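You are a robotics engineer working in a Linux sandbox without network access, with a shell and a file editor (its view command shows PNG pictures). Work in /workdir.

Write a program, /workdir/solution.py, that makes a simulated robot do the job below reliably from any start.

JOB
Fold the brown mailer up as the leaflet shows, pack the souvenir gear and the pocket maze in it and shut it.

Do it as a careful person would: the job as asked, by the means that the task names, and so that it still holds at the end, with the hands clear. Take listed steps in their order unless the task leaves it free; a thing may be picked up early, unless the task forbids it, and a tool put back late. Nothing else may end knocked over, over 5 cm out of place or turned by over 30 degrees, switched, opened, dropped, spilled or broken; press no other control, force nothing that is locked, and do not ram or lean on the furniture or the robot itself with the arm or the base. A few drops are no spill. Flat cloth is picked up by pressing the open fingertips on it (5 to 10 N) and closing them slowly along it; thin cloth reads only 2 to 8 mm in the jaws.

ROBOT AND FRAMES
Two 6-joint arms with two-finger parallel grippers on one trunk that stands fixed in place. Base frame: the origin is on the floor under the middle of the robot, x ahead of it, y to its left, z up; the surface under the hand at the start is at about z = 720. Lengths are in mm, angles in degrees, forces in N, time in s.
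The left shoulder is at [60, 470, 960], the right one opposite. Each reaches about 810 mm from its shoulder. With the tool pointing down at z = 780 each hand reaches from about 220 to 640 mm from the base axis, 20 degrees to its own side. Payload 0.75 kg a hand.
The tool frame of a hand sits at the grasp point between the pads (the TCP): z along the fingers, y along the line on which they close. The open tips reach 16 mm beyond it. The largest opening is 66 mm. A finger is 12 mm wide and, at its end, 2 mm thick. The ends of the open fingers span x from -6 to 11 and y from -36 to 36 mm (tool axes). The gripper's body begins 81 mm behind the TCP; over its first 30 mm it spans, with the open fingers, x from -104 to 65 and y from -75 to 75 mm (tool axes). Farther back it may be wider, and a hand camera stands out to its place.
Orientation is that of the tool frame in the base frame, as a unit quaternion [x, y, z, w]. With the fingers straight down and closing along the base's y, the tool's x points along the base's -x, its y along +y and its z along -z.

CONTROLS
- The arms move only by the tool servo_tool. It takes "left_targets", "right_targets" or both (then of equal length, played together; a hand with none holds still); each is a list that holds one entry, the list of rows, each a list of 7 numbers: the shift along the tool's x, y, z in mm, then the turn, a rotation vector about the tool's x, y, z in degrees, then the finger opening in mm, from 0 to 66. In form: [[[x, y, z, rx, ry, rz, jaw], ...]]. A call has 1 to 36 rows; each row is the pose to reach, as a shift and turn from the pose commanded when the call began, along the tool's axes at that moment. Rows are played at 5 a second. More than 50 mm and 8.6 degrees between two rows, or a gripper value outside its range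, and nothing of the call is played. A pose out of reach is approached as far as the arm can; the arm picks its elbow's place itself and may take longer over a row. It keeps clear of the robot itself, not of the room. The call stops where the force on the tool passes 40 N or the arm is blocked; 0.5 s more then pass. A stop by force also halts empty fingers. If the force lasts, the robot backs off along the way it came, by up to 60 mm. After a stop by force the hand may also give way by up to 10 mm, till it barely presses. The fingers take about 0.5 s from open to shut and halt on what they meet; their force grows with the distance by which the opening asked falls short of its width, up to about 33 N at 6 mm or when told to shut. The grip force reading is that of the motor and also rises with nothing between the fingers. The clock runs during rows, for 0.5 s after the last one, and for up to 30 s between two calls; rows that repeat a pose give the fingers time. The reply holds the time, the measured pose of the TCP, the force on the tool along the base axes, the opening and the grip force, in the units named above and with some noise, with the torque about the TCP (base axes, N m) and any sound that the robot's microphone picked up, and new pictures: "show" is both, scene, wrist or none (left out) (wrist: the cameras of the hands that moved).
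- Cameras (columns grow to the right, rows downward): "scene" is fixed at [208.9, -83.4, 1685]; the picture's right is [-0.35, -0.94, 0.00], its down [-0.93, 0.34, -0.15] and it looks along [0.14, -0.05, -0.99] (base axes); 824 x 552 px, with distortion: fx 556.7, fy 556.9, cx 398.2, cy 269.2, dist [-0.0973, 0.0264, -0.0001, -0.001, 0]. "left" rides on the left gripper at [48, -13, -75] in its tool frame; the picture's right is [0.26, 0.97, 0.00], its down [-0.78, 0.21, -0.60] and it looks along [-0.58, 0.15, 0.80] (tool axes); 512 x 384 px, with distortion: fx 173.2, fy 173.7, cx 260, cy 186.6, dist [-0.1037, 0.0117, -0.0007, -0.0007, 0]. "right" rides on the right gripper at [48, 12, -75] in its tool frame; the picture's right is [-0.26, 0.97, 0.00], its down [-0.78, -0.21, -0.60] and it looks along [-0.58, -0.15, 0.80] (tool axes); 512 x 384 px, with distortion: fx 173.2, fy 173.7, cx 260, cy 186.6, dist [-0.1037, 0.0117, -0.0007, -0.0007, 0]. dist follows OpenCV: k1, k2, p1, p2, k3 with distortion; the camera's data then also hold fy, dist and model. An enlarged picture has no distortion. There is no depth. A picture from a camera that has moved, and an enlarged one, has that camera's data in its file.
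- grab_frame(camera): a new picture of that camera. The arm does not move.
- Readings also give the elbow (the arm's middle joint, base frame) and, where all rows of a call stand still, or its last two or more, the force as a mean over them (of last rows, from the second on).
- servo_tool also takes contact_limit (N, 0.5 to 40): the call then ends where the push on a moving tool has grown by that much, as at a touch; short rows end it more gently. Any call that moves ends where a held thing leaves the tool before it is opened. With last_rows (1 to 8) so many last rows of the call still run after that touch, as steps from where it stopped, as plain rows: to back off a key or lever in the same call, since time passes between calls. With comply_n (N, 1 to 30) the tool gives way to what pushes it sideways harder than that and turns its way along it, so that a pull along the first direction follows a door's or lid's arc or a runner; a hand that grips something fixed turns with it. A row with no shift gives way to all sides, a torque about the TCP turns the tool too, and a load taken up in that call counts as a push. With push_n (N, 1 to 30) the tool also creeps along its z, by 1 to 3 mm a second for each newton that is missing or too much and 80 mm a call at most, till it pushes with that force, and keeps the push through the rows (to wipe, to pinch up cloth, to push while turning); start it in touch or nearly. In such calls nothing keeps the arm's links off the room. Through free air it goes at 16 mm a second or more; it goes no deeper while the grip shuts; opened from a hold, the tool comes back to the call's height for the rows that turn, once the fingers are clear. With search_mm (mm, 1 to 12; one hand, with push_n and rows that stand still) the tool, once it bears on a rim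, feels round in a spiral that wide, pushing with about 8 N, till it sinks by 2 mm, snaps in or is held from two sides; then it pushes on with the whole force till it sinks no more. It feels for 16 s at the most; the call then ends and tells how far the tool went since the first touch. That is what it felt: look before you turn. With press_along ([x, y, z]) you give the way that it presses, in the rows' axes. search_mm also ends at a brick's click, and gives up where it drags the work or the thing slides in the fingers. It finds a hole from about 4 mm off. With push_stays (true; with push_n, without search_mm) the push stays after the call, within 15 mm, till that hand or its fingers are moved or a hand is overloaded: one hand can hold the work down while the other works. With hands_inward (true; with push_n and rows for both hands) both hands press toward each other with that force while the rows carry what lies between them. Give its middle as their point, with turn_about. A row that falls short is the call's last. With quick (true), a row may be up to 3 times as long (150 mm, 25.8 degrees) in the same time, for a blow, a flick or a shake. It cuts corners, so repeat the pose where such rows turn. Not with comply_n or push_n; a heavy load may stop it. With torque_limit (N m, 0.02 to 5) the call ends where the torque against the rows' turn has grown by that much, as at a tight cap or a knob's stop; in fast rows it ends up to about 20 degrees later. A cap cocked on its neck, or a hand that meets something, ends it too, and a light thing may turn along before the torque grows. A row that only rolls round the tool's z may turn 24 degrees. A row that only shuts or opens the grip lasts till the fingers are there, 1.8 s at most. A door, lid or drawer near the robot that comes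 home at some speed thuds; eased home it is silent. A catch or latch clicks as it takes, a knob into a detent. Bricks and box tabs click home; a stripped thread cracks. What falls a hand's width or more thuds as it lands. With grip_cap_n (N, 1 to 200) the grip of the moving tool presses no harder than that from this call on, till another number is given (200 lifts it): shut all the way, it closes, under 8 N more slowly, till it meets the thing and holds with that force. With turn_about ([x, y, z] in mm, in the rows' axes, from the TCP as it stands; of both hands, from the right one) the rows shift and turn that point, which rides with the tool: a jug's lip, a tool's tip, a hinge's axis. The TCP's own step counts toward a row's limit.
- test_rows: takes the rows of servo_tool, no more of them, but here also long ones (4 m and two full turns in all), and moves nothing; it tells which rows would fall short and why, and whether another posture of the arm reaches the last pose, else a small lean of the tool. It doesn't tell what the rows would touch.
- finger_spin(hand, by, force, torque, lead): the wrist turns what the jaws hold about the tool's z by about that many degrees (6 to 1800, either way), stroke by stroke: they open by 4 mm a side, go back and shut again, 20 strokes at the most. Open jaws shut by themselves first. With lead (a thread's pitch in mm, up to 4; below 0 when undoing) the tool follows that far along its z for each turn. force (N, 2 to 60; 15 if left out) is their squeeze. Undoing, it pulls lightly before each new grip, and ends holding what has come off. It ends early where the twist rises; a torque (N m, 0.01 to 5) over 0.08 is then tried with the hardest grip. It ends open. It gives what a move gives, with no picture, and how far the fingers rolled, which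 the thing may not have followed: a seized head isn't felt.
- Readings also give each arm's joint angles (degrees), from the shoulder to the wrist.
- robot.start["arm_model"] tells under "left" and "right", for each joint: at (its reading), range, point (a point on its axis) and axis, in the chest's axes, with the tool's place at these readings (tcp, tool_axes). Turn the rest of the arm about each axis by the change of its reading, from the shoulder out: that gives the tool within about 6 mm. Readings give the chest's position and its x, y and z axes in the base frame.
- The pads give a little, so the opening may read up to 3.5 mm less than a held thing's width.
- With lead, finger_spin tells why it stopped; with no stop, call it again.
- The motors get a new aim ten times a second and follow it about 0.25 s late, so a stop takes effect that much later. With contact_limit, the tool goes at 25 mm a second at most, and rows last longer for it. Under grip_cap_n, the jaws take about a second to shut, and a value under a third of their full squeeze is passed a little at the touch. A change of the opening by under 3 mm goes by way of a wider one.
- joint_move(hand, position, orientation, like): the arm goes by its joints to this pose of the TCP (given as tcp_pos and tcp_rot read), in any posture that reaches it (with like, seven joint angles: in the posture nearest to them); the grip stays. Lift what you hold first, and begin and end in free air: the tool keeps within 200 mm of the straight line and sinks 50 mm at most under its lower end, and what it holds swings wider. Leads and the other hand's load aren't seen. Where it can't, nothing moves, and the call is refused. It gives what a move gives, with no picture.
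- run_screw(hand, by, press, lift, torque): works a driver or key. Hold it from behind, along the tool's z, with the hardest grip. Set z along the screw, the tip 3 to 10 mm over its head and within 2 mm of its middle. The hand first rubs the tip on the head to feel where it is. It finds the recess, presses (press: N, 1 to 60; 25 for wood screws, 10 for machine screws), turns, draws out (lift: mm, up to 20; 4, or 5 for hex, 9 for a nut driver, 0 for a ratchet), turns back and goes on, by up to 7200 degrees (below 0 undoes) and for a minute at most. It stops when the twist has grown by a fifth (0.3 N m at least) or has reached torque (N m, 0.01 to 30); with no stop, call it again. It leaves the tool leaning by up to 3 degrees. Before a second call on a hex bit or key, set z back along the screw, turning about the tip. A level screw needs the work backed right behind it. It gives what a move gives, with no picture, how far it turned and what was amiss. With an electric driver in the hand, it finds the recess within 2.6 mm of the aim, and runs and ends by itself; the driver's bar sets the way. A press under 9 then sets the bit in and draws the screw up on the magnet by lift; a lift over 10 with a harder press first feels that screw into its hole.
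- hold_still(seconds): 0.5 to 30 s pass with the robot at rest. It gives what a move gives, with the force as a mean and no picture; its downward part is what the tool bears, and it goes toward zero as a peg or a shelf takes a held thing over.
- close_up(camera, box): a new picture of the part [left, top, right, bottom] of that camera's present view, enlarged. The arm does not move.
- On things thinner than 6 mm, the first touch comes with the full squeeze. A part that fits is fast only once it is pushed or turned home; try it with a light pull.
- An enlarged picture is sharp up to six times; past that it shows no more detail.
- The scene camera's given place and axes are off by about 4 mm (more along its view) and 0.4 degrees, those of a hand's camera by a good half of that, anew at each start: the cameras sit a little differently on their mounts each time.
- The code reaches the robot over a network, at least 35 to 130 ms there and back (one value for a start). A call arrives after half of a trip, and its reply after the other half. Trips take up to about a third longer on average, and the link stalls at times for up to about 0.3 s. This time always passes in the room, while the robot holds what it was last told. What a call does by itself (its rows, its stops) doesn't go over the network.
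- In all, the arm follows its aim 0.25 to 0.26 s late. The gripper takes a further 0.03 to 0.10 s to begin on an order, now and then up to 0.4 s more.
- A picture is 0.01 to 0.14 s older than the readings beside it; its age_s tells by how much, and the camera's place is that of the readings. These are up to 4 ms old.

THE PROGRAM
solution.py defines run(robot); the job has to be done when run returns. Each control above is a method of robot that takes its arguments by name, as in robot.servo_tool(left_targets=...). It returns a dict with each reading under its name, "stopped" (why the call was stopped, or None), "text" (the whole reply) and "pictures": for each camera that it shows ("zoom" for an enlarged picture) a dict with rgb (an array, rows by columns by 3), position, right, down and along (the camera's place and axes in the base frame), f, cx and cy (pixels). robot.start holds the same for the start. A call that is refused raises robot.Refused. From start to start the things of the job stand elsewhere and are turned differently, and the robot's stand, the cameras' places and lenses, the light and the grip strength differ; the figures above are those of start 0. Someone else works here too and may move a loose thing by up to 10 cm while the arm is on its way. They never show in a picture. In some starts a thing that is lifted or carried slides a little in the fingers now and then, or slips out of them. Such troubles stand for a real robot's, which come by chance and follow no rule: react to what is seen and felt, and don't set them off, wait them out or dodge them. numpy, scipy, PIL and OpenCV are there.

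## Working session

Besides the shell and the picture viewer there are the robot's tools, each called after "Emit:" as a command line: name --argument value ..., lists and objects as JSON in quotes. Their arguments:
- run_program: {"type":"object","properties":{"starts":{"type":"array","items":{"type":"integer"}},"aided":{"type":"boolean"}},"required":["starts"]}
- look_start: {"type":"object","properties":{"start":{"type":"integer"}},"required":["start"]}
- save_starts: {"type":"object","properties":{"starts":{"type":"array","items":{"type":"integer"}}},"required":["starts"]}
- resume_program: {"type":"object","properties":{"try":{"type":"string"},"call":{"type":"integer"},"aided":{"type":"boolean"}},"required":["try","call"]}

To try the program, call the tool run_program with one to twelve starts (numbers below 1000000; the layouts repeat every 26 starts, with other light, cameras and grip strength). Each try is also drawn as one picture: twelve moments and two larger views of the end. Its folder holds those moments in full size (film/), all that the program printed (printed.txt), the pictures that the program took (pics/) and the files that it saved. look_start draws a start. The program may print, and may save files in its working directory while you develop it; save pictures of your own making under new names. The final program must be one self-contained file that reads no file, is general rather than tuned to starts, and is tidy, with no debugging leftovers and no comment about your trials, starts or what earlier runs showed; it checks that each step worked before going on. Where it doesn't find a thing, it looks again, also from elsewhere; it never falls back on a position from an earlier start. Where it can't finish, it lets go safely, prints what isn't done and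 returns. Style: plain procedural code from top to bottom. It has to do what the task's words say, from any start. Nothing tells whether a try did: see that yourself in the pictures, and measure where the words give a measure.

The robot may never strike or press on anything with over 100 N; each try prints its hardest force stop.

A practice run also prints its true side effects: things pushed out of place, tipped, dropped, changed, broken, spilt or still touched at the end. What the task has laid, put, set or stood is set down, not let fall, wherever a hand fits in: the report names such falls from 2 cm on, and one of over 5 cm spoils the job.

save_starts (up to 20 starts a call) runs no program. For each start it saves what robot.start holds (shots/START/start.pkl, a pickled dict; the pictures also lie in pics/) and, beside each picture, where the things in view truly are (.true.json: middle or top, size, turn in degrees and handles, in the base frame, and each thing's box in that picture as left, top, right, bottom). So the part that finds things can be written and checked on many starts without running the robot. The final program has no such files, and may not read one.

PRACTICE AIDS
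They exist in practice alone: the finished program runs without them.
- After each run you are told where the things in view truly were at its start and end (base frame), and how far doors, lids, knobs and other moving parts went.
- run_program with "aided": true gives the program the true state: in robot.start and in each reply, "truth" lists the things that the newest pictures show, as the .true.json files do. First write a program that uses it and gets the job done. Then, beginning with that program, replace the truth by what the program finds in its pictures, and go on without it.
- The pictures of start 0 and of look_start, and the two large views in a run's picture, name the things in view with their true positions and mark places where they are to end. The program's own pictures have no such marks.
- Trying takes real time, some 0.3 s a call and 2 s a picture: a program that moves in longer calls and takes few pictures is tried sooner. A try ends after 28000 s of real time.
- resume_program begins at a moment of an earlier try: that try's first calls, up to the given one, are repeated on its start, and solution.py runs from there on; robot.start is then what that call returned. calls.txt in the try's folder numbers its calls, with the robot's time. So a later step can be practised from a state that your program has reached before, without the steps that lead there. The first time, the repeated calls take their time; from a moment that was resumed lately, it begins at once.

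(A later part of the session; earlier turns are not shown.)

Emit:
run_program --starts '[2,11,13,19,20]' --aided true

```text
start 2: the program ran to its end; ended at 1397 s after 678 calls; force stops 0; side effects: none; picture: runs/074_start2/film.png
truly, at the start (base frame, mm): brown mailer middle [335.0, 81.0, 721.0], turned -109.0 degrees; souvenir gear middle [293.0, -111.0, 731.0], turned -66.0 degrees; brown mailer inside top [339.0, 79.0, 723.0], turned -109.0 degrees; pocket maze middle [559.0, -127.0, 728.0], turned -70.0 degrees; brown mailer right inner wall middle [276.0, -93.0, 721.0], turned to 0.0 degrees (shut 90.0, open 0.0); brown mailer right wall top middle [287.0, -62.0, 721.0], turned to 0.0 degrees (shut 90.0, open 0.0); brown mailer front wall middle [258.0, 107.0, 722.0], turned to -0.0 degrees (shut 90.0, open 0.0); brown mailer left outer wall middle [373.0, 192.0, 721.0], turned to 0.0 degrees (shut 90.0, open 0.0); brown mailer left front ear middle [294.0, 209.0, 721.0], turned to -0.0 degrees (shut 90.0, open 0.0); brown mailer right back ear middle [377.0, -47.0, 721.0], turned to -0.0 degrees (shut 90.0, open 0.0); brown mailer right outer wall middle [297.0, -31.0, 721.0], turned to -0.0 degrees (shut 90.0, open 0.0); brown mailer left wall top middle [384.0, 223.0, 721.0], turned to 0.0 degrees (shut 90.0, open 0.0); brown mailer back wall middle [413.0, 54.0, 721.0], turned to -0.0 degrees (shut 90.0, open 0.0); brown mailer left back ear middle [446.0, 157.0, 721.0], turned to 0.0 degrees (shut 90.0, open 0.0); brown mailer left inner wall middle [394.0, 254.0, 721.0], turned to 0.0 degrees (shut 90.0, open 0.0); brown mailer right lid wing middle [458.0, -65.0, 721.0], turned to 0.0 degrees (shut 90.0, open 0.0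)
truly, at the end (base frame, mm): brown mailer middle [262.0, 27.0, 721.0], turned -80.0 degrees; souvenir gear middle [263.0, -5.0, 731.0], turned -91.0 degrees; brown mailer inside top [266.0, 27.0, 723.0], turned -80.0 degrees; pocket maze middle [265.0, 65.0, 731.0], turned -49.0 degrees; brown mailer left lid wing middle [290.0, 109.0, 834.0], turned to 93.0 degrees (shut 90.0, open 0.0); brown mailer left wall top middle [246.0, 111.0, 781.0], turned to 83.2 degrees (shut 90.0, open 0.0); brown mailer left back ear middle [278.0, 116.0, 752.0], turned to 89.4 degrees (shut 90.0, open 0.0); brown mailer left outer wall middle [246.0, 114.0, 751.0], turned to 89.5 degrees (shut 90.0, open 0.0); brown mailer tuck flap middle [312.0, 36.0, 899.0], turned to 54.7 degrees (shut 90.0, open 0.0); brown mailer left inner wall middle [247.0, 107.0, 752.0], turned to 96.1 degrees (shut 90.0, open 0.0); brown mailer right lid wing middle [318.0, -41.0, 834.0], turned to 92.0 degrees (shut 90.0, open 0.0); brown mailer lid middle [325.0, 38.0, 831.0], turned to -1.1 degrees (shut 90.0, open 0.0); brown mailer right wall top middle [277.0, -57.0, 780.0], turned to 90.7 degrees (shut 90.0, open 0.0); brown mailer right outer wall middle [277.0, -60.0, 751.0], turned to 89.5 degrees (shut 90.0, open 0.0); brown mailer right back ear middle [309.0, -51.0, 752.0], turned to 89.4 degrees (shut 90.0, open 0.0); brown mailer right front ear middle [248.0, -62.0, 750.0], turned to 89.4 degrees (shut 90.0, open 0.0)
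truly, parts that move: brown mailer right inner wall turns from 90 (shut) to 0 (open) degrees: 0 at the start, -0.2 to 110.3 on the way, 88.6 at the end; brown mailer right wall top turns from 90 (shut) to 0 (open) degrees: 0 at the start, 0 to 91.5 on the way, 90.7 at the end; brown mailer front wall turns from 90 (shut) to 0 (open) degrees: -0 at the start, -0 to 142.1 on the way, 90.1 at the end; brown mailer left outer wall turns from 90 (shut) to 0 (open) degrees: 0 at the start, -0.2 to 90.5 on the way, 89.5 at the end; brown mailer left front ear turns from 90 (shut) to 0 (open) degrees: -0 at the start, -15.3 to 139.9 on the way, 89.5 at the end; brown mailer right back ear turns from 90 (shut) to 0 (open) degrees: -0 at the start, -18.8 to 136.9 on the way, 89.4 at the end; brown mailer right outer wall turns from 90 (shut) to 0 (open) degrees: -0 at the start, -0.2 to 90.5 on the way, 89.5 at the end; brown mailer left wall top turns from 90 (shut) to 0 (open) degrees: 0 at the start, 0 to 92.9 on the way, 83.2 at the end
The step broke off: a row fell short
The step broke off: a row fell short
The step broke off: a row fell short
Stopped: the lid could not be bent. Not done: shut the mailer

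start 11: the program ran to its end; ended at 1125 s after 575 calls; force stops 0; side effects: none; picture: runs/074_start11/film.png
truly, at the start (base frame, mm): brown mailer middle [365.0, 141.0, 721.0], turned -97.0 degrees; souvenir gear middle [373.0, -141.0, 728.0], turned 166.0 degrees; brown mailer inside top [369.0, 141.0, 723.0], turned -97.0 degrees; pocket maze middle [608.0, -125.0, 728.0], turned -67.0 degrees; brown mailer right inner wall middle [343.0, -40.0, 721.0], turned to 0.0 degrees (shut 90.0, open 0.0); brown mailer right wall top middle [347.0, -8.0, 721.0], turned to 0.0 degrees (shut 90.0, open 0.0); brown mailer right outer wall middle [351.0, 24.0, 721.0], turned to -0.0 degrees (shut 90.0, open 0.0); brown mailer left outer wall middle [379.0, 258.0, 721.0], turned to -0.0 degrees (shut 90.0, open 0.0); brown mailer right back ear middle [432.0, 24.0, 721.0], turned to 0.0 degrees (shut 90.0, open 0.0); brown mailer right front ear middle [272.0, 44.0, 721.0], turned to -0.0 degrees (shut 90.0, open 0.0); brown mailer left wall top middle [383.0, 291.0, 721.0], turned to 0.0 degrees (shut 90.0, open 0.0); brown mailer left front ear middle [298.0, 258.0, 721.0], turned to -0.0 degrees (shut 90.0, open 0.0); brown mailer left back ear middle [458.0, 239.0, 721.0], turned to 0.0 degrees (shut 90.0, open 0.0); brown mailer front wall middle [284.0, 151.0, 721.0], turned to 0.0 degrees (shut 90.0, open 0.0); brown mailer back wall middle [446.0, 131.0, 721.0], turned to -0.0 degrees (shut 90.0, open 0.0); brown mailer left inner wall middle [387.0, 323.0, 721.0], turned to 0.0 degrees (shut 90.0, open 0.0)
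truly, at the end (base frame, mm): brown mailer middle [387.0, 25.0, 721.0], turned -97.0 degrees; souvenir gear middle [489.0, -132.0, 728.0], turned 159.0 degrees; brown mailer inside top [390.0, 24.0, 723.0], turned -97.0 degrees; pocket maze middle [523.0, -72.0, 728.0], turned -48.0 degrees; brown mailer left inner wall middle [404.0, 175.0, 791.0], turned to 15.8 degrees (shut 90.0, open 0.0); brown mailer left wall top middle [402.0, 158.0, 764.0], turned to 0.9 degrees (shut 90.0, open 0.0); brown mailer left lid wing middle [462.0, 114.0, 831.0], turned to 14.8 degrees (shut 90.0, open 0.0); brown mailer left front ear middle [364.0, 117.0, 752.0], turned to 80.7 degrees (shut 90.0, open 0.0); brown mailer left outer wall middle [399.0, 134.0, 742.0], turned to 42.6 degrees (shut 90.0, open 0.0); brown mailer right wall top middle [372.0, -101.0, 771.0], turned to 25.6 degrees (shut 90.0, open 0.0); brown mailer right inner wall middle [375.0, -76.0, 786.0], turned to 77.9 degrees (shut 90.0, open 0.0); brown mailer right lid wing middle [445.0, -81.0, 830.0], turned to 1.4 degrees (shut 90.0, open 0.0); brown mailer left back ear middle [431.0, 109.0, 753.0], turned to 81.1 degrees (shut 90.0, open 0.0); brown mailer right outer wall middle [374.0, -82.0, 745.0], turned to 50.9 degrees (shut 90.0, open 0.0); brown mailer right front ear middle [344.0, -58.0, 752.0], turned to 83.7 degrees (shut 90.0, open 0.0); brown mailer right back ear middle [411.0, -67.0, 753.0], turned to 81.1 degrees (shut 90.0, open 0.0)
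truly, parts that move: brown mailer right inner wall turns from 90 (shut) to 0 (open) degrees: 0 at the start, 0 to 135.2 on the way, 77.9 at the end; brown mailer right wall top turns from 90 (shut) to 0 (open) degrees: 0 at the start, -5.5 to 88.2 on the way, 25.6 at the end; brown mailer right outer wall turns from 90 (shut) to 0 (open) degrees: -0 at the start, -0.2 to 90.5 on the way, 50.9 at the end; brown mailer left outer wall turns from 90 (shut) to 0 (open) degrees: -0 at the start, -0.2 to 88.5 on the way, 42.6 at the end; brown mailer right back ear turns from 90 (shut) to 0 (open) degrees: 0 at the start, -18.3 to 139.5 on the way, 81.1 at the end; brown mailer right front ear turns from 90 (shut) to 0 (open) degrees: -0 at the start, -16.2 to 143.7 on the way, 83.7 at the end; brown mailer left wall top turns from 90 (shut) to 0 (open) degrees: 0 at the start, 0 to 7.9 on the way, 0.9 at the end; brown mailer left front ear turns from 90 (shut) to 0 (open) degrees: -0 at the start, -16.2 to 138.4 on the way, 80.7 at the end
Stopped: the right wall's tabs are not in their slots. Not done: fold the mailer; pack the gear and the maze; shut the mailer

start 13: the program ran to its end; ended at 1382 s after 696 calls; force stops 0; side effects: none; picture: runs/074_start13/film.png
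truly, at the start (base frame, mm): brown mailer middle [369.0, 113.0, 722.0], turned -69.0 degrees; souvenir gear middle [355.0, -179.0, 728.0], turned 82.0 degrees; brown mailer inside top [373.0, 115.0, 723.0], turned -69.0 degrees; pocket maze middle [478.0, -153.0, 728.0], turned -95.0 degrees; brown mailer left outer wall middle [327.0, 223.0, 722.0], turned to -0.0 degrees (shut 90.0, open 0.0); brown mailer left back ear middle [406.0, 243.0, 722.0], turned to -0.0 degrees (shut 90.0, open 0.0); brown mailer back wall middle [446.0, 143.0, 722.0], turned to -0.0 degrees (shut 90.0, open 0.0); brown mailer left wall top middle [315.0, 254.0, 722.0], turned to -0.0 degrees (shut 90.0, open 0.0); brown mailer left front ear middle [255.0, 185.0, 722.0], turned to -0.0 degrees (shut 90.0, open 0.0); brown mailer left inner wall middle [303.0, 284.0, 722.0], turned to -0.0 degrees (shut 90.0, open 0.0); brown mailer front wall middle [293.0, 84.0, 722.0], turned to -0.0 degrees (shut 90.0, open 0.0); brown mailer left lid wing middle [486.0, 263.0, 722.0], turned to -0.0 degrees (shut 90.0, open 0.0); brown mailer right inner wall middle [435.0, -58.0, 722.0], turned to -0.0 degrees (shut 90.0, open 0.0); brown mailer lid middle [521.0, 171.0, 722.0], turned to 0.0 degrees (shut 90.0, open 0.0); brown mailer right wall top middle [423.0, -28.0, 722.0], turned to -0.0 degrees (shut 90.0, open 0.0); brown mailer right front ear middle [332.0, -17.0, 722.0], turned to -0.0 degrees (shut 90.0, open 0.0)
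truly, at the end (base frame, mm): brown mailer middle [264.0, 41.0, 721.0], turned -83.0 degrees; souvenir gear middle [265.0, 8.0, 731.0], turned 65.0 degrees; brown mailer inside top [268.0, 41.0, 723.0], turned -83.0 degrees; pocket maze middle [268.0, 77.0, 731.0], turned -79.0 degrees; brown mailer left lid wing middle [299.0, 122.0, 834.0], turned to 93.3 degrees (shut 90.0, open 0.0); brown mailer left wall top middle [253.0, 125.0, 781.0], turned to 82.0 degrees (shut 90.0, open 0.0); brown mailer left outer wall middle [252.0, 129.0, 751.0], turned to 89.6 degrees (shut 90.0, open 0.0); brown mailer left inner wall middle [253.0, 122.0, 752.0], turned to 97.3 degrees (shut 90.0, open 0.0); brown mailer tuck flap middle [317.0, 48.0, 898.0], turned to 57.0 degrees (shut 90.0, open 0.0); brown mailer lid middle [330.0, 50.0, 831.0], turned to -1.1 degrees (shut 90.0, open 0.0); brown mailer right lid wing middle [318.0, -29.0, 834.0], turned to 91.7 degrees (shut 90.0, open 0.0); brown mailer right wall top middle [275.0, -44.0, 781.0], turned to 80.3 degrees (shut 90.0, open 0.0); brown mailer back wall middle [319.0, 48.0, 751.0], turned to 83.0 degrees (shut 90.0, open 0.0); brown mailer right outer wall middle [275.0, -47.0, 751.0], turned to 89.6 degrees (shut 90.0, open 0.0); brown mailer right back ear middle [307.0, -39.0, 752.0], turned to 89.4 degrees (shut 90.0, open 0.0); brown mailer right inner wall middle [274.0, -40.0, 753.0], turned to 98.9 degrees (shut 90.0, open 0.0)
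truly, parts that move: brown mailer left outer wall turns from 90 (shut) to 0 (open) degrees: -0 at the start, -0.3 to 90.5 on the way, 89.6 at the end; brown mailer left back ear turns from 90 (shut) to 0 (open) degrees: -0 at the start, -17.2 to 137.2 on the way, 89.4 at the end; brown mailer back wall turns from 90 (shut) to 0 (open) degrees: -0 at the start, -0.2 to 143.4 on the way, 83 at the end; brown mailer left wall top turns from 90 (shut) to 0 (open) degrees: -0 at the start, -0 to 91.1 on the way, 82 at the end; brown mailer left front ear turns from 90 (shut) to 0 (open) degrees: -0 at the start, -12.7 to 138.5 on the way, 89.5 at the end; brown mailer left inner wall turns from 90 (shut) to 0 (open) degrees: -0 at the start, -0 to 108.7 on the way, 97.3 at the end; brown mailer front wall turns from 90 (shut) to 0 (open) degrees: -0 at the start, -0 to 140.9 on the way, 90.1 at the end; brown mailer left lid wing turns from 90 (shut) to 0 (open) degrees: -0 at the start, -0 to 159.6 on the way, 93.3 at the end
The step broke off: a row fell short
The step broke off: a row fell short
The step broke off: a row fell short
Stopped: the lid could not be bent. Not done: shut the mailer

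start 19: the program ran to its end; ended at 167 s after 76 calls; force stops 0; side effects: none; picture: runs/074_start19/film.png
truly, at the start (base frame, mm): brown mailer middle [348.0, 142.0, 722.0], turned -77.0 degrees; souvenir gear middle [343.0, -168.0, 728.0], turned -166.0 degrees; brown mailer inside top [352.0, 143.0, 723.0], turned -77.0 degrees; pocket maze middle [489.0, -111.0, 728.0], turned 15.0 degrees; brown mailer back wall middle [428.0, 161.0, 722.0], turned to -0.0 degrees (shut 90.0, open 0.0); brown mailer left back ear middle [403.0, 266.0, 722.0], turned to -0.0 degrees (shut 90.0, open 0.0); brown mailer left outer wall middle [322.0, 257.0, 722.0], turned to -0.0 degrees (shut 90.0, open 0.0); brown mailer left wall top middle [314.0, 289.0, 722.0], turned to -0.0 degrees (shut 90.0, open 0.0); brown mailer front wall middle [269.0, 124.0, 722.0], turned to -0.0 degrees (shut 90.0, open 0.0); brown mailer lid middle [507.0, 179.0, 722.0], turned to 0.0 degrees (shut 90.0, open 0.0); brown mailer left lid wing middle [485.0, 275.0, 722.0], turned to -0.0 degrees (shut 90.0, open 0.0); brown mailer left front ear middle [245.0, 229.0, 722.0], turned to -0.0 degrees (shut 90.0, open 0.0); brown mailer left inner wall middle [307.0, 321.0, 722.0], turned to -0.0 degrees (shut 90.0, open 0.0); brown mailer right back ear middle [451.0, 56.0, 722.0], turned to -0.0 degrees (shut 90.0, open 0.0); brown mailer right outer wall middle [375.0, 28.0, 722.0], turned to -0.0 degrees (shut 90.0, open 0.0); brown mailer right lid wing middle [529.0, 83.0, 722.0], turned to -0.0 degrees (shut 90.0, open 0.0)
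truly, at the end (base frame, mm): brown mailer middle [348.0, 142.0, 722.0], turned -77.0 degrees; souvenir gear middle [343.0, -168.0, 728.0], turned -166.0 degrees; brown mailer inside top [352.0, 143.0, 723.0], turned -77.0 degrees; pocket maze middle [489.0, -111.0, 728.0], turned 15.0 degrees; brown mailer left wall top middle [314.0, 289.0, 722.0], turned to -0.0 degrees (shut 90.0, open 0.0); brown mailer left inner wall middle [307.0, 321.0, 722.0], turned to -0.0 degrees (shut 90.0, open 0.0); brown mailer left outer wall middle [322.0, 257.0, 722.0], turned to -0.0 degrees (shut 90.0, open 0.0); brown mailer left back ear middle [403.0, 266.0, 722.0], turned to -0.0 degrees (shut 90.0, open 0.0); brown mailer left front ear middle [245.0, 229.0, 722.0], turned to -0.0 degrees (shut 90.0, open 0.0); brown mailer left lid wing middle [485.0, 275.0, 722.0], turned to -0.0 degrees (shut 90.0, open 0.0); brown mailer back wall middle [428.0, 161.0, 722.0], turned to -0.0 degrees (shut 90.0, open 0.0); brown mailer front wall middle [269.0, 124.0, 722.0], turned to -0.0 degrees (shut 90.0, open 0.0); purple lead middle [343.0, 505.0, 723.0]; purple plug middle [450.0, 468.0, 728.0], turned -90.0 degrees; brown mailer lid middle [507.0, 179.0, 722.0], turned to 0.0 degrees (shut 90.0, open 0.0); purple plug middle [450.0, 542.0, 728.0], turned -90.0 degrees
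truly, parts that move: brown mailer back wall turns from 90 (shut) to 0 (open) degrees: -0 at the start, -0 to -0 on the way, -0 at the end; brown mailer left back ear turns from 90 (shut) to 0 (open) degrees: -0 at the start, -0 to -0 on the way, -0 at the end; brown mailer left outer wall turns from 90 (shut) to 0 (open) degrees: -0 at the start, -0 to -0 on the way, -0 at the end; brown mailer left wall top turns from 90 (shut) to 0 (open) degrees: -0 at the start, -0 to -0 on the way, -0 at the end; brown mailer front wall turns from 90 (shut) to 0 (open) degrees: -0 at the start, -0 to -0 on the way, -0 at the end; brown mailer lid turns from 90 (shut) to 0 (open) degrees: 0 at the start, 0 to 0 on the way, 0 at the end; brown mailer left lid wing turns from 90 (shut) to 0 (open) degrees: -0 at the start, -0 to -0 on the way, -0 at the end; brown mailer left front ear turns from 90 (shut) to 0 (open) degrees: -0 at the start, -0 to -0 on the way, -0 at the end
Stopped: a pose is out of the left hand's reach. Not done: fold the mailer; pack the gear and the maze; shut the mailer

start 20: the program ran to its end; ended at 1100 s after 570 calls; force stops 0; side effects: none; picture: runs/074_start20/film.png
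truly, at the start (base frame, mm): brown mailer middle [305.0, 98.0, 721.0], turned -91.0 degrees; souvenir gear middle [334.0, -167.0, 728.0], turned -11.0 degrees; brown mailer inside top [309.0, 98.0, 723.0], turned -91.0 degrees; pocket maze middle [474.0, -200.0, 728.0], turned 162.0 degrees; brown mailer left back ear middle [387.0, 205.0, 721.0], turned to 0.0 degrees (shut 90.0, open 0.0); brown mailer left outer wall middle [306.0, 216.0, 721.0], turned to -0.0 degrees (shut 90.0, open 0.0); brown mailer back wall middle [387.0, 97.0, 721.0], turned to -0.0 degrees (shut 90.0, open 0.0); brown mailer left lid wing middle [469.0, 194.0, 721.0], turned to 0.0 degrees (shut 90.0, open 0.0); brown mailer left wall top middle [306.0, 249.0, 721.0], turned to 0.0 degrees (shut 90.0, open 0.0); brown mailer left inner wall middle [307.0, 281.0, 721.0], turned to 0.0 degrees (shut 90.0, open 0.0); brown mailer lid middle [467.0, 96.0, 721.0], turned to -0.0 degrees (shut 90.0, open 0.0); brown mailer left front ear middle [225.0, 207.0, 721.0], turned to -0.0 degrees (shut 90.0, open 0.0); brown mailer front wall middle [223.0, 99.0, 721.0], turned to 0.0 degrees (shut 90.0, open 0.0); brown mailer tuck flap middle [544.0, 95.0, 721.0], turned to -0.0 degrees (shut 90.0, open 0.0); brown mailer right back ear middle [384.0, -11.0, 721.0], turned to 0.0 degrees (shut 90.0, open 0.0); brown mailer right lid wing middle [466.0, -3.0, 721.0], turned to 0.0 degrees (shut 90.0, open 0.0)
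truly, at the end (base frame, mm): brown mailer middle [379.0, 19.0, 721.0], turned -93.0 degrees; brown mailer inside top [383.0, 19.0, 723.0], turned -93.0 degrees; pocket maze middle [487.0, -131.0, 728.0], turned 167.0 degrees; brown mailer left inner wall middle [388.0, 174.0, 788.0], turned to 14.4 degrees (shut 90.0, open 0.0); brown mailer left wall top middle [387.0, 155.0, 762.0], turned to 0.9 degrees (shut 90.0, open 0.0); brown mailer right inner wall middle [372.0, -114.0, 796.0], turned to 93.5 degrees (shut 90.0, open 0.0); brown mailer left lid wing middle [452.0, 113.0, 831.0], turned to 14.6 degrees (shut 90.0, open 0.0); brown mailer right wall top middle [372.0, -110.0, 767.0], turned to -55.7 degrees (shut 90.0, open 0.0); purple plug middle [350.0, 468.0, 728.0], turned -90.0 degrees; brown mailer left outer wall middle [385.0, 130.0, 741.0], turned to 40.4 degrees (shut 90.0, open 0.0); brown mailer left front ear middle [351.0, 110.0, 752.0], turned to 80.3 degrees (shut 90.0, open 0.0); brown mailer right lid wing middle [446.0, -83.0, 830.0], turned to 1.4 degrees (shut 90.0, open 0.0); brown mailer left back ear middle [420.0, 107.0, 753.0], turned to 79.0 degrees (shut 90.0, open 0.0); brown mailer right outer wall middle [374.0, -88.0, 744.0], turned to 50.6 degrees (shut 90.0, open 0.0); brown mailer right front ear middle [341.0, -67.0, 752.0], turned to 82.4 degrees (shut 90.0, open 0.0); purple lead middle [243.0, 505.0, 723.0]
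truly, parts that move: brown mailer left back ear turns from 90 (shut) to 0 (open) degrees: 0 at the start, -15.8 to 136.3 on the way, 79 at the end; brown mailer left outer wall turns from 90 (shut) to 0 (open) degrees: -0 at the start, -0.2 to 88.5 on the way, 40.4 at the end; brown mailer back wall turns from 90 (shut) to 0 (open) degrees: -0 at the start, -0.1 to 142.8 on the way, 78.9 at the end; brown mailer left lid wing turns from 90 (shut) to 0 (open) degrees: 0 at the start, 0 to 36.4 on the way, 14.6 at the end; brown mailer left wall top turns from 90 (shut) to 0 (open) degrees: 0 at the start, 0 to 8.1 on the way, 0.9 at the end; brown mailer left inner wall turns from 90 (shut) to 0 (open) degrees: 0 at the start, 0 to 35.8 on the way, 14.4 at the end; brown mailer lid turns from 90 (shut) to 0 (open) degrees: -0 at the start, -0.5 to 6.4 on the way, 0.9 at the end; brown mailer left front ear turns from 90 (shut) to 0 (open) degrees: -0 at the start, -13.4 to 137.9 on the way, 80.3 at the end
The step broke off: the mailer was not made out
Stopped: the right wall's tabs are not in their slots. Not done: fold the mailer; pack the gear and the maze; shut the mailer
```

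```bash
cd /workdir; ls; ls runs | tail -20; wc -l dev/*.py
```

```text
dev
dev_bak1
dev_bak2
dev_bak3
dev_bak4
pics
runs
shots
solution.py
start0
070_start9
071_start6
072_start16
073_start0
073_start10
073_start11
073_start13
073_start14
073_start17
073_start18
073_start2
073_start3
073_start4
073_start5
073_start8
074_start11
074_start13
074_start19
074_start2
074_start20
   352 dev/act.py
    94 dev/act2.py
   429 dev/box.py
   124 dev/cal.py
    32 dev/cal1.py
   359 dev/core.py
    49 dev/dbg.py
    39 dev/dry.py
     4 dev/ed.py
   178 dev/fold.py
     7 dev/lg.py
    14 dev/lint.py
    71 dev/main.py
   105 dev/model.py
    25 dev/ov.py
     8 dev/p10.py
    33 dev/p11.py
    14 dev/p12.py
    17 dev/p13.py
    15 dev/p14.py
    20 dev/p15.py
    38 dev/p16.py
    22 dev/p17.py
     6 dev/p18.py
    10 dev/p19.py
    13 dev/p6.py
    17 dev/p7.py
    11 dev/p8.py
     9 dev/p9.py
    85 dev/plan.py
    19 dev/q1.py
    13 dev/q2.py
    17 dev/q3.py
    23 dev/q4.py
    17 dev/q5.py
    24 dev/r1.py
    14 dev/r2.py
    32 dev/r3.py
    18 dev/r4.py
   204 dev/see.py
    10 dev/show.py
    10 dev/t10.py
    14 dev/t11.py
    14 dev/t12.py
    19 dev/t13.py
    26 dev/t14.py
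    14 dev/t15.py
    17 dev/t16.py
    16 dev/t17.py
    15 dev/t18.py
    18 dev/t19.py
    18 dev/t20.py
    16 dev/t21.py
    20 dev/t22.py
    15 dev/t23.py
    39 dev/u.py
  2862 total
```

```bash
cd /workdir; cat dev/core.py dev/model.py
```

```text
import re

import cv2
import numpy as np
from scipy.optimize import least_squares
from scipy.spatial.transform import Rotation

S = {}
HANDS = ("left", "right")
SIDE = {"left": -1, "right": 1}
OTHER = {"left": "right", "right": "left"}
TABLE = 720.0
TIP = (2.5, 0, 16)


class Failed(Exception):
    pass


# ---------------------------------------------------------------- poses

def sin(a):
    return np.sin(np.radians(a))


def cos(a):
    return np.cos(np.radians(a))


def rx(a):
    c, s = cos(a), sin(a)
    return np.array([[1, 0, 0], [0, c, -s], [0, s, c]])


def ry(a):
    c, s = cos(a), sin(a)
    return np.array([[c, 0, s], [0, 1, 0], [-s, 0, c]])


def rz(a):
    c, s = cos(a), sin(a)
    return np.array([[c, -s, 0], [s, c, 0], [0, 0, 1]])


def pose(p, R=np.eye(3)):
    T = np.eye(4)
    T[:3, :3] = R
    T[:3, 3] = p
    return T


def inv(T):
    return pose(-T[:3, :3].T @ T[:3, 3], T[:3, :3].T)


def apply(T, P):
    return np.asarray(P, float) @ T[:3, :3].T + T[:3, 3]


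def rotvec(R):
    return np.degrees(cv2.Rodrigues(np.ascontiguousarray(R))[0].ravel())


def turn(v):
    return cv2.Rodrigues(np.radians(np.asarray(v, float)))[0]


def nudge(x):
    return pose(x[:3], turn(x[3:6]))


def unit(v):
    v = np.asarray(v, float)
    return v / np.linalg.norm(v)


def axes(z, y):
    z = unit(z)
    y = unit(np.asarray(y, float) - z * (np.asarray(y, float) @ z))
    return np.stack([np.cross(y, z), y, z], 1)


def blend(A, B, f):
    return pose(A[:3, 3] + (B[:3, 3] - A[:3, 3]) * f, A[:3, :3] @ turn(rotvec(A[:3, :3].T @ B[:3, :3]) * f))


def gap(A, B):
    return np.linalg.norm(A[:3, 3] - B[:3, 3]), np.linalg.norm(rotvec(A[:3, :3].T @ B[:3, :3]))


# ---------------------------------------------------------------- arm model

FLANGE = ry(90)
WRIST = 199.7
LOW = np.array([-170, -100, 12, -168, 3, -168])
HIGH = np.array([170, 68, 172, 168, 121, 168])
GIVE = np.array([0.14, 0.26, 0.14, 0.5, 0.4, 0.5])


def chain(h, q):
    s = SIDE[h]
    shoulder = np.array([60, -470.0 * s, 960])
    R1 = rz(s * q[0])
    R2 = R1 @ ry(q[1])
    R3 = R2 @ ry(q[2] - 90)
    R4 = R3 @ rx(s * q[3])
    R5 = R4 @ ry(q[4])
    R6 = R5 @ rx(s * q[5])
    elbow = shoulder + R2 @ [60, 0, 300]
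    wrist = elbow + R3[:, 0] * 300
    points = np.array([shoulder, shoulder, elbow, wrist, wrist, wrist])
    pins = np.array([s * R1[:, 2], R2[:, 1], R3[:, 1], s * R4[:, 0], R5[:, 1], s * R6[:, 0]])
    return pose(wrist + R6[:, 0] * WRIST, R6 @ FLANGE), points, pins


def forward(h, q):
    return chain(h, q)[0]


def solve(h, T):
    """Joint angles for a tool pose; None if it is out of reach."""
    s = SIDE[h]
    w = T[:3, 3] - WRIST * T[:3, 2] - [60, -470.0 * s, 960]
    r, upper = np.hypot(w[0], w[1]), np.hypot(60, 300)
    d = np.hypot(r, w[2])
    if not 60 < d < upper + 298:
        return None
    q1 = np.degrees(np.arctan2(w[1], w[0]))
    lean = np.degrees(np.arctan2(r, w[2]) - np.arccos((upper ** 2 + d * d - 300 ** 2) / (2 * upper * d)))
    q2 = lean - np.degrees(np.arctan2(60, 300))
    q3 = (np.degrees(np.arctan2(r - upper * sin(lean), w[2] - upper * cos(lean))) - q2) % 360
    W = (rz(q1) @ ry(q2 + q3 - 90)).T @ T[:3, :3] @ FLANGE.T
    q4, q5, q6 = np.arctan2(W[1, 0], -W[2, 0]), np.arccos(np.clip(W[0, 0], -1, 1)), np.arctan2(W[0, 1], W[0, 2])
    return np.r_[s * q1, q2, q3, np.degrees([s * q4, q5, s * q6])]


def leeway(h, T):
    """How far the joints lie from their ends at this pose."""
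    q = solve(h, T)
    return -99.0 if q is None else float(min((q - LOW).min(), (HIGH - q).min()))


def reachable(h, T, margin=0.0):
    return leeway(h, T) > margin


def lead(h, q, way, load):
    """How far each joint's command has to lie off its angle to move it that way: friction, sag and a push downward."""
    T, points, pins = chain(h, q)

    def torque(centre, force, n=6):
        return (np.cross((centre - points) * 1e-3, force) * pins).sum(1) * (np.arange(6) < n)

    g = np.array([0, 0, -9.81])
    weight = (torque((points[1] + points[2]) / 2, 0.8 * g, 2) + torque(0.4 * points[2] + 0.6 * points[3], 0.9 * g, 3)
              + torque(points[3] + 90 * T[:3, 2] - 15 * T[:3, 0], g))
    push = torque(apply(T, load[1]), load[0])
    friction = np.array([0.135, 0.42, 0.235, 0.17, 0.25, 0.22])
    friction += (np.abs(weight) + np.abs(weight - push)) / 2 * [0, 0.085, 0.064, 0.05, 0.2, 0]
    sag = np.array([0.02, -0.38, -0.08, 0, -0.05, 0]) - weight * [0, 0.12, 0.057, 0.9, 0.37, 0.5]
    trim = S["trim"][h]
    return sag + GIVE * push + trim.mean(0) + way * (friction + (trim[0] - trim[1]) / 2)


# ---------------------------------------------------------------- moving

def call(name, **args):
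    reply = getattr(S["robot"], name)(**args)
    S["now"].update({k: v for k, v in reply.items() if k != "pictures"})
    S["clicks"] += sum(line.count("click") for line in reply["text"].splitlines() if line.startswith("heard"))
    return reply


def reading(h):
    return pose(S["now"][h + "_tcp_pos"], Rotation.from_quat(S["now"][h + "_tcp_rot"]).as_matrix())


def joints(h):
    q = np.delete(np.array(S["now"][h + "_joint angles"], float), 2)
    T, points, pins = chain(h, q)
    J = np.cross(pins, T[:3, 3] - points).T * np.pi / 180
    return q + J.T @ np.linalg.solve(J @ J.T + 2 * np.eye(3), reading(h)[:3, 3] - T[:3, 3])


def tool(h):
    """Where the tool truly is, by the calibrated joints."""
    return forward(h, joints(h) + S["offset"][h])


def fix_command(h, C):
    """Gives the arm this commanded pose outright."""
    call("joint_move", hand=h, position=C[:3, 3].tolist(), orientation=Rotation.from_matrix(C[:3, :3]).as_quat().tolist(),
         like=np.insert(solve(h, C), 2, 0).tolist())
    S["command"][h] = C


def resume(h, C):
    """After a stop, which makes the measured pose the commanded one: commands this pose instead if the robot allows."""
    try:
        fix_command(h, C)
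    except S["robot"].Refused:
        print("stopped: resume refused", h)  #D
        S["command"][h] = reading(h)


def jump(h, T):
    """Free move by the joints, after which the commanded pose is known exactly."""
    q = solve(h, T) - S["offset"][h]
    fix_command(h, forward(h, q))
    S["aim"][h], S["way"][h], S["goal"][h] = T, np.zeros(6), q


def stay(h):
    """After a stop: the hand is to remain where it has got to, without pressing."""
    S["load"][h] = (np.zeros(3), TIP)
    S["aim"][h], S["way"][h], S["goal"][h] = tool(h), np.zeros(6), joints(h)
    resume(h, forward(h, joints(h) + lead(h, joints(h), np.zeros(6), S["load"][h])))


def spaced(first, poses, step, twist=7.0):
    out = []
    for T in poses:
        d, a = gap(first, T)
        n = max(1, int(np.ceil(max(d / step, a / twist) - 1e-6)))
        out += [blend(first, T, (i + 1) / n) for i in range(n)]
        first = T
    return out


def commands(h, path):
    """Commanded poses that take the arm truly along the path; also the joints and ways they end in."""
    q, way, out, load = joints(h), S["way"][h].copy(), [], S["load"][h]
    if np.any(load[0]) and S["goal"].get(h) is not None:
        q = S["goal"][h]
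    for T in path:
        if not reachable(h, T):
            raise Failed(f"a pose is out of the {h} hand's reach")
        goal = solve(h, T) - S["offset"][h]
        if np.abs(goal - q).max() > 60:
            raise Failed(f"the {h} wrist would have to flip")
        moved = np.abs(goal - q) > 0.04
        new = np.where(moved, np.sign(goal - q), way)
        out.append([])
        if new[1] != way[1] and np.abs(goal - q)[:3].max() < 1.5:
            out[-1].append(forward(h, q + lead(h, q, new * 0.8, load)))
        q, way = np.where(moved, goal, q), new
        out[-1].append(forward(h, goal + lead(h, goal, way, load)))
    return out, q, way


def play(paths, jaws=None, rest=0, **options):
    """Runs the hands along their paths, a pose a row. Any stop but a touch that was asked for ends the step."""
    n = max(len(p) for p in paths.values()) + rest
    plans, openings = {}, {}
    for h, path in paths.items():
        jaw = (jaws or {}).get(h, S["jaw"][h])
        openings[h] = [jaw] * n if np.isscalar(jaw) else list(jaw) + [jaw[-1]] * (n - len(jaw))
        plans[h], S["goal"][h], S["way"][h] = commands(h, list(path) + [path[-1]] * (n - len(path)))
        S["aim"][h] = path[-1]
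    rows = {h: [] for h in paths}
    last = {h: S["command"][h] for h in paths}
    for k in range(n):
        for i in range(-max(len(plans[h][k]) for h in paths), 0):
            nxt = {h: plans[h][k][i] if -i <= len(plans[h][k]) else last[h] for h in paths}
            parts = max(int(np.ceil(max(d / 48, a / 8.3, 0.1))) for d, a in (gap(last[h], nxt[h]) for h in paths))
            for h in paths:
                rows[h] += [(blend(last[h], nxt[h], (j + 1) / parts), openings[h][k]) for j in range(parts)]
            last = nxt
    done = 0
    while done < len(next(iter(rows.values()))):
        args = dict(options)
        for h in paths:
            shifts = [(inv(S["command"][h]) @ T, jaw) for T, jaw in rows[h][done:done + 36]]
            args[h + "_targets"] = [[[*D[:3, 3].tolist(), *rotvec(D[:3, :3]).tolist(), float(jaw)] for D, jaw in shifts]]
            S["command"][h], S["jaw"][h] = rows[h][done:done + 36][-1]
        reply = call("servo_tool", **args)
        stopped = reply["stopped"] or ("a row fell short" if "short by" in reply["text"] else None)
        if not stopped:
            done += 36
            continue
        print("stopped:", S["n"], stopped)  #D
        for h in HANDS:
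            if h not in paths and reply["stopped"]:
                resume(h, S["command"][h])
                err(h, "other hand")  #D
        row = re.search(r"row (\d+)", stopped)
        if not row or "left the tool" not in stopped:
            for h in paths:
                stay(h)
            if "contact_limit" in options:
                return
            raise Failed(stopped)
        done += min(int(row.group(1)), len(shifts))
        for h in paths:
            resume(h, rows[h][done - 1][0])


def move(h, poses, jaw=None, step=30.0, **options):
    poses = [poses] if isinstance(poses, np.ndarray) else poses
    play({h: spaced(S["aim"][h], poses, step)}, None if jaw is None else {h: jaw}, **options)


def arc(h, poses):
    """The way through these poses by the joints, so that the wrist never has to flip."""
    angles, path = [solve(h, T) for T in poses], []
    for a, b in zip(angles, angles[1:]):
        n = int(np.abs((b - a) / [4, 4, 5, 7, 7, 8]).max()) + 1
        path += [forward(h, a + (b - a) * (i + 1) / n) for i in range(n)]
    return path


def swing(h, T, jaw=None, **options):
    """Through free air; over the mailer or out to the side where the straight way would graze it."""
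    if not reachable(h, T):
        raise Failed(f"a pose is out of the {h} hand's reach")
    A, wide, ways = S["aim"][h], S["jaw"][h] if jaw is None else jaw, []
    enough = min(25, room(h, A, wide) - 2, room(h, T, wide) - 2)
    for out, up in ((0, 0), (0, 40), (50, 30), (0, 90), (70, 80), (0, 140), (130, 120)):
        vias = [pose([0, -SIDE[h] * out, up]) @ E for E in (A, T) if up]
        path = arc(h, [A, *(E for E in vias if reachable(h, E, 3)), T])
        ways.append((min(enough, *(room(h, E, wide) for E in path)), path))
        if ways[-1][0] == enough:
            break
    if len(ways) > 1: print("detour", h, [round(w[0]) for w in ways], round(enough))  #D
    move(h, max(ways, key=lambda way: way[0])[1], jaw, 45, **options)
    if "mount" in S and gap(tool(h), T)[0] > 10: print("stopped: far off", h, gap(tool(h), T)[0])  #D


def bear(h, newtons, point=TIP, aside=(0, 0, 0)):
    """Makes the hand press down, and aside, with that point of it from now on."""
    S["load"][h] = (np.array([0, 0, -newtons]) + aside, point)
    play({h: [S["aim"][h]]})


def learn(h, gain=0.6):
    """After a move in free air: trims the leads by what the joints missed."""
    miss = np.clip(S["goal"][h] - joints(h), -0.5, 0.5) * gain
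    for row, sign in ((0, 1), (1, -1)):
        S["trim"][h][row] += np.where(S["way"][h] == sign, miss, 0.4 * miss)
    S["trim"][h] = np.clip(S["trim"][h], -0.8, 0.8)


def settle(h, within=0.8, tries=3):
    for _ in range(tries):
        learn(h)
        if gap(tool(h), S["aim"][h])[0] < within:
            return
        play({h: [S["aim"][h]]})


def begin(robot):
    S.update(robot=robot, now={k: v for k, v in robot.start.items() if k != "pictures"}, folds={}, items={}, holder=None, clicks=0, goal={})
    S["command"] = {h: reading(h) for h in HANDS}
    S["aim"] = {h: reading(h) for h in HANDS}
    S["way"] = {h: np.zeros(6) for h in HANDS}
    S["offset"] = {h: np.zeros(6) for h in HANDS}
    S["trim"] = {h: np.zeros((2, 6)) for h in HANDS}
    S["jaw"] = {h: 66.0 for h in HANDS}
    S["load"] = {h: (np.zeros(3), TIP) for h in HANDS}


# ---------------------------------------------------------------- the mailer
# Its frame: origin under the middle of the floor, u to the right, v toward the lid, w up.

CARD = 2.4


def both_sides(half):
    return half + [(-u, v) for u, v in half[::-1]]


def both_ends(half):
    return half + [(u, -v) for u, v in half[::-1]]


# name: parent, the way it points when flat, where its crease lies along that way, outline
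PANELS = {
    "floor": (None, (0, 0), 0, both_sides([(88.3, -52.4), (88.3, 52.4)])),
    "front": ("floor", (0, -1), 52.4, both_sides([(5.5, -102.3), (9.5, -106.3), (11, -111.8), (85.8, -111.8), (85.8, -52.4)])),
    "back": ("floor", (0, 1), 52.4, both_sides([(85.8, 52.4), (85.8, 111.4)])),
    "lid": ("back", (0, 1), 111.4, both_sides([(78, 111.4), (78, 213)])),
    "tuck": ("lid", (0, 1), 213, both_sides([(72.5, 213), (72.5, 244.5), (70.9, 252.7), (66.2, 259.7), (59.2, 264.4), (51, 266)])),
}
EAR = [(85, 55.5), (128.8, 55.5), (133.1, 59.8), (133.1, 94), (108, 108.3), (85, 109.7)]
SIDE_PANELS = {
    "front ear": ("front", 85, [(u, -v) for u, v in EAR[::-1]]),
    "back ear": ("back", 85, EAR),
    "wing": ("lid", 77, [(77, 114.1), (85, 115.1), (93, 118.4), (102, 124.6), (110.7, 133.6), (120.2, 146), (127, 157.5),
                         (127, 188.6), (77, 207.2)]),
    "outer": ("floor", 88.3, both_ends([(88.3, -54.3), (147.4, -54.3)])),
    "top": ("outer", 147.4, both_ends([(147.4, -50.2), (154.1, -50.2)])),
    "inner": ("top", 154.1, both_ends([(154.1, -50.2), (210.6, -47), (210.6, -38), (213.9, -35.4), (213.9, -19.6), (210.6, -17)])),
}
for hand, sign in SIDE.items():
    for part, (parent, crease, outline) in SIDE_PANELS.items():
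        PANELS[f"{hand} {part}"] = (parent if parent in PANELS else f"{hand} {parent}", (sign, 0), crease,
                                    [(sign * u, v) for u, v in outline[::sign]])


def placed(name, folds):
    """Takes a panel's points from the flat blank to where they are with the creases at these angles."""
    parent, way, crease, _ = PANELS[name]
    if parent is None:
        return np.eye(4)
    pin = np.array([way[0] * crease, way[1] * crease, CARD / 2])
    R = turn(np.array([way[1], -way[0], 0.0]) * folds.get(name, 0.0))
    return placed(parent, folds) @ pose(pin - R @ pin, R)


def frames_of(box, folds):
    return {name: box @ placed(name, folds) for name in PANELS}


def distance_map(outline):
    outside = cv2.fillPoly(np.ones((600, 600), np.uint8), [np.round((np.array(outline) + 300) * 16).astype(np.int32)], 0, shift=4)
    return cv2.distanceTransform(outside, cv2.DIST_L2, 5)


def block(*ranges, step=15):
    return np.stack(np.meshgrid(*(np.linspace(a, b, int(np.ceil((b - a) / step)) + 1) for a, b in ranges)), -1).reshape(-1, 3)


BESIDE = {name: distance_map(panel[3]) for name, panel in PANELS.items()}
BODY = np.vstack([block((-20, 20), (-75, 75), (-101, -76)), block((-113, -62), (-24, 24), (-138, -100)),
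                  block((20, 64), (-24, 24), (-96, -73)), block((-30, 30), (-30, 30), (-215, -100))])
FINGER = np.vstack([block((-4 - d / 3, 9 + d / 3), (0.1 * d, min(2 + 0.4 * d, 27)), (16 - d, 16 - d)) for d in range(0, 80, 13)])


def hand_points(T, jaw):
    finger = FINGER + [0, jaw / 2, 0]
    return apply(T, np.vstack([BODY, finger, finger * [1, -1, 1]]))


def off_platform(h, T, jaw=66.0):
    """How far the hand at this pose keeps from the robot's platform, as the robot reckons it from its motors."""
    q = solve(h, T)
    points = hand_points(T if q is None else forward(h, q - S["offset"][h]), jaw)
    return float(np.maximum(points[:, 0] - 178, points[:, 2] - 856).min())


def room(h, T, jaw=66.0):
    """How far the hand at this pose keeps from the mailer and from the robot's platform."""
    if "box" not in S:
        return 99.0
    points, least = hand_points(T, jaw), off_platform(h, T, jaw)
    for name, F in frames_of(S["box"], S["folds"]).items():
        P = apply(inv(F), points)
        cells = np.clip(np.round(P[:, :2] + 300), 0, 599).astype(int)
        least = min(least, np.hypot(BESIDE[name][cells[:, 1], cells[:, 0]], P[:, 2] - CARD / 2).min())
    return float(least)


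UPRIGHT = axes([0, 0, -1], [-1, 0, 0])


def lean(out=0.0, fore=0.0, spin=0.0):
    """A hand's attitude over the mailer's right half: leaning to the right, leaning to the robot, turned about itself."""
    return ry(out) @ rx(fore) @ UPRIGHT @ rz(spin)


def at(h, place, R, point=TIP):
    """The tool pose that puts this point of the hand at a place of the mailer; mirrored for the left hand."""
    T = pose(np.asarray(place, float) - R @ point, R)
    return S["box"] @ np.diag([SIDE[h], 1, 1, 1]) @ T @ np.diag([1, SIDE[h], 1, 1])
```

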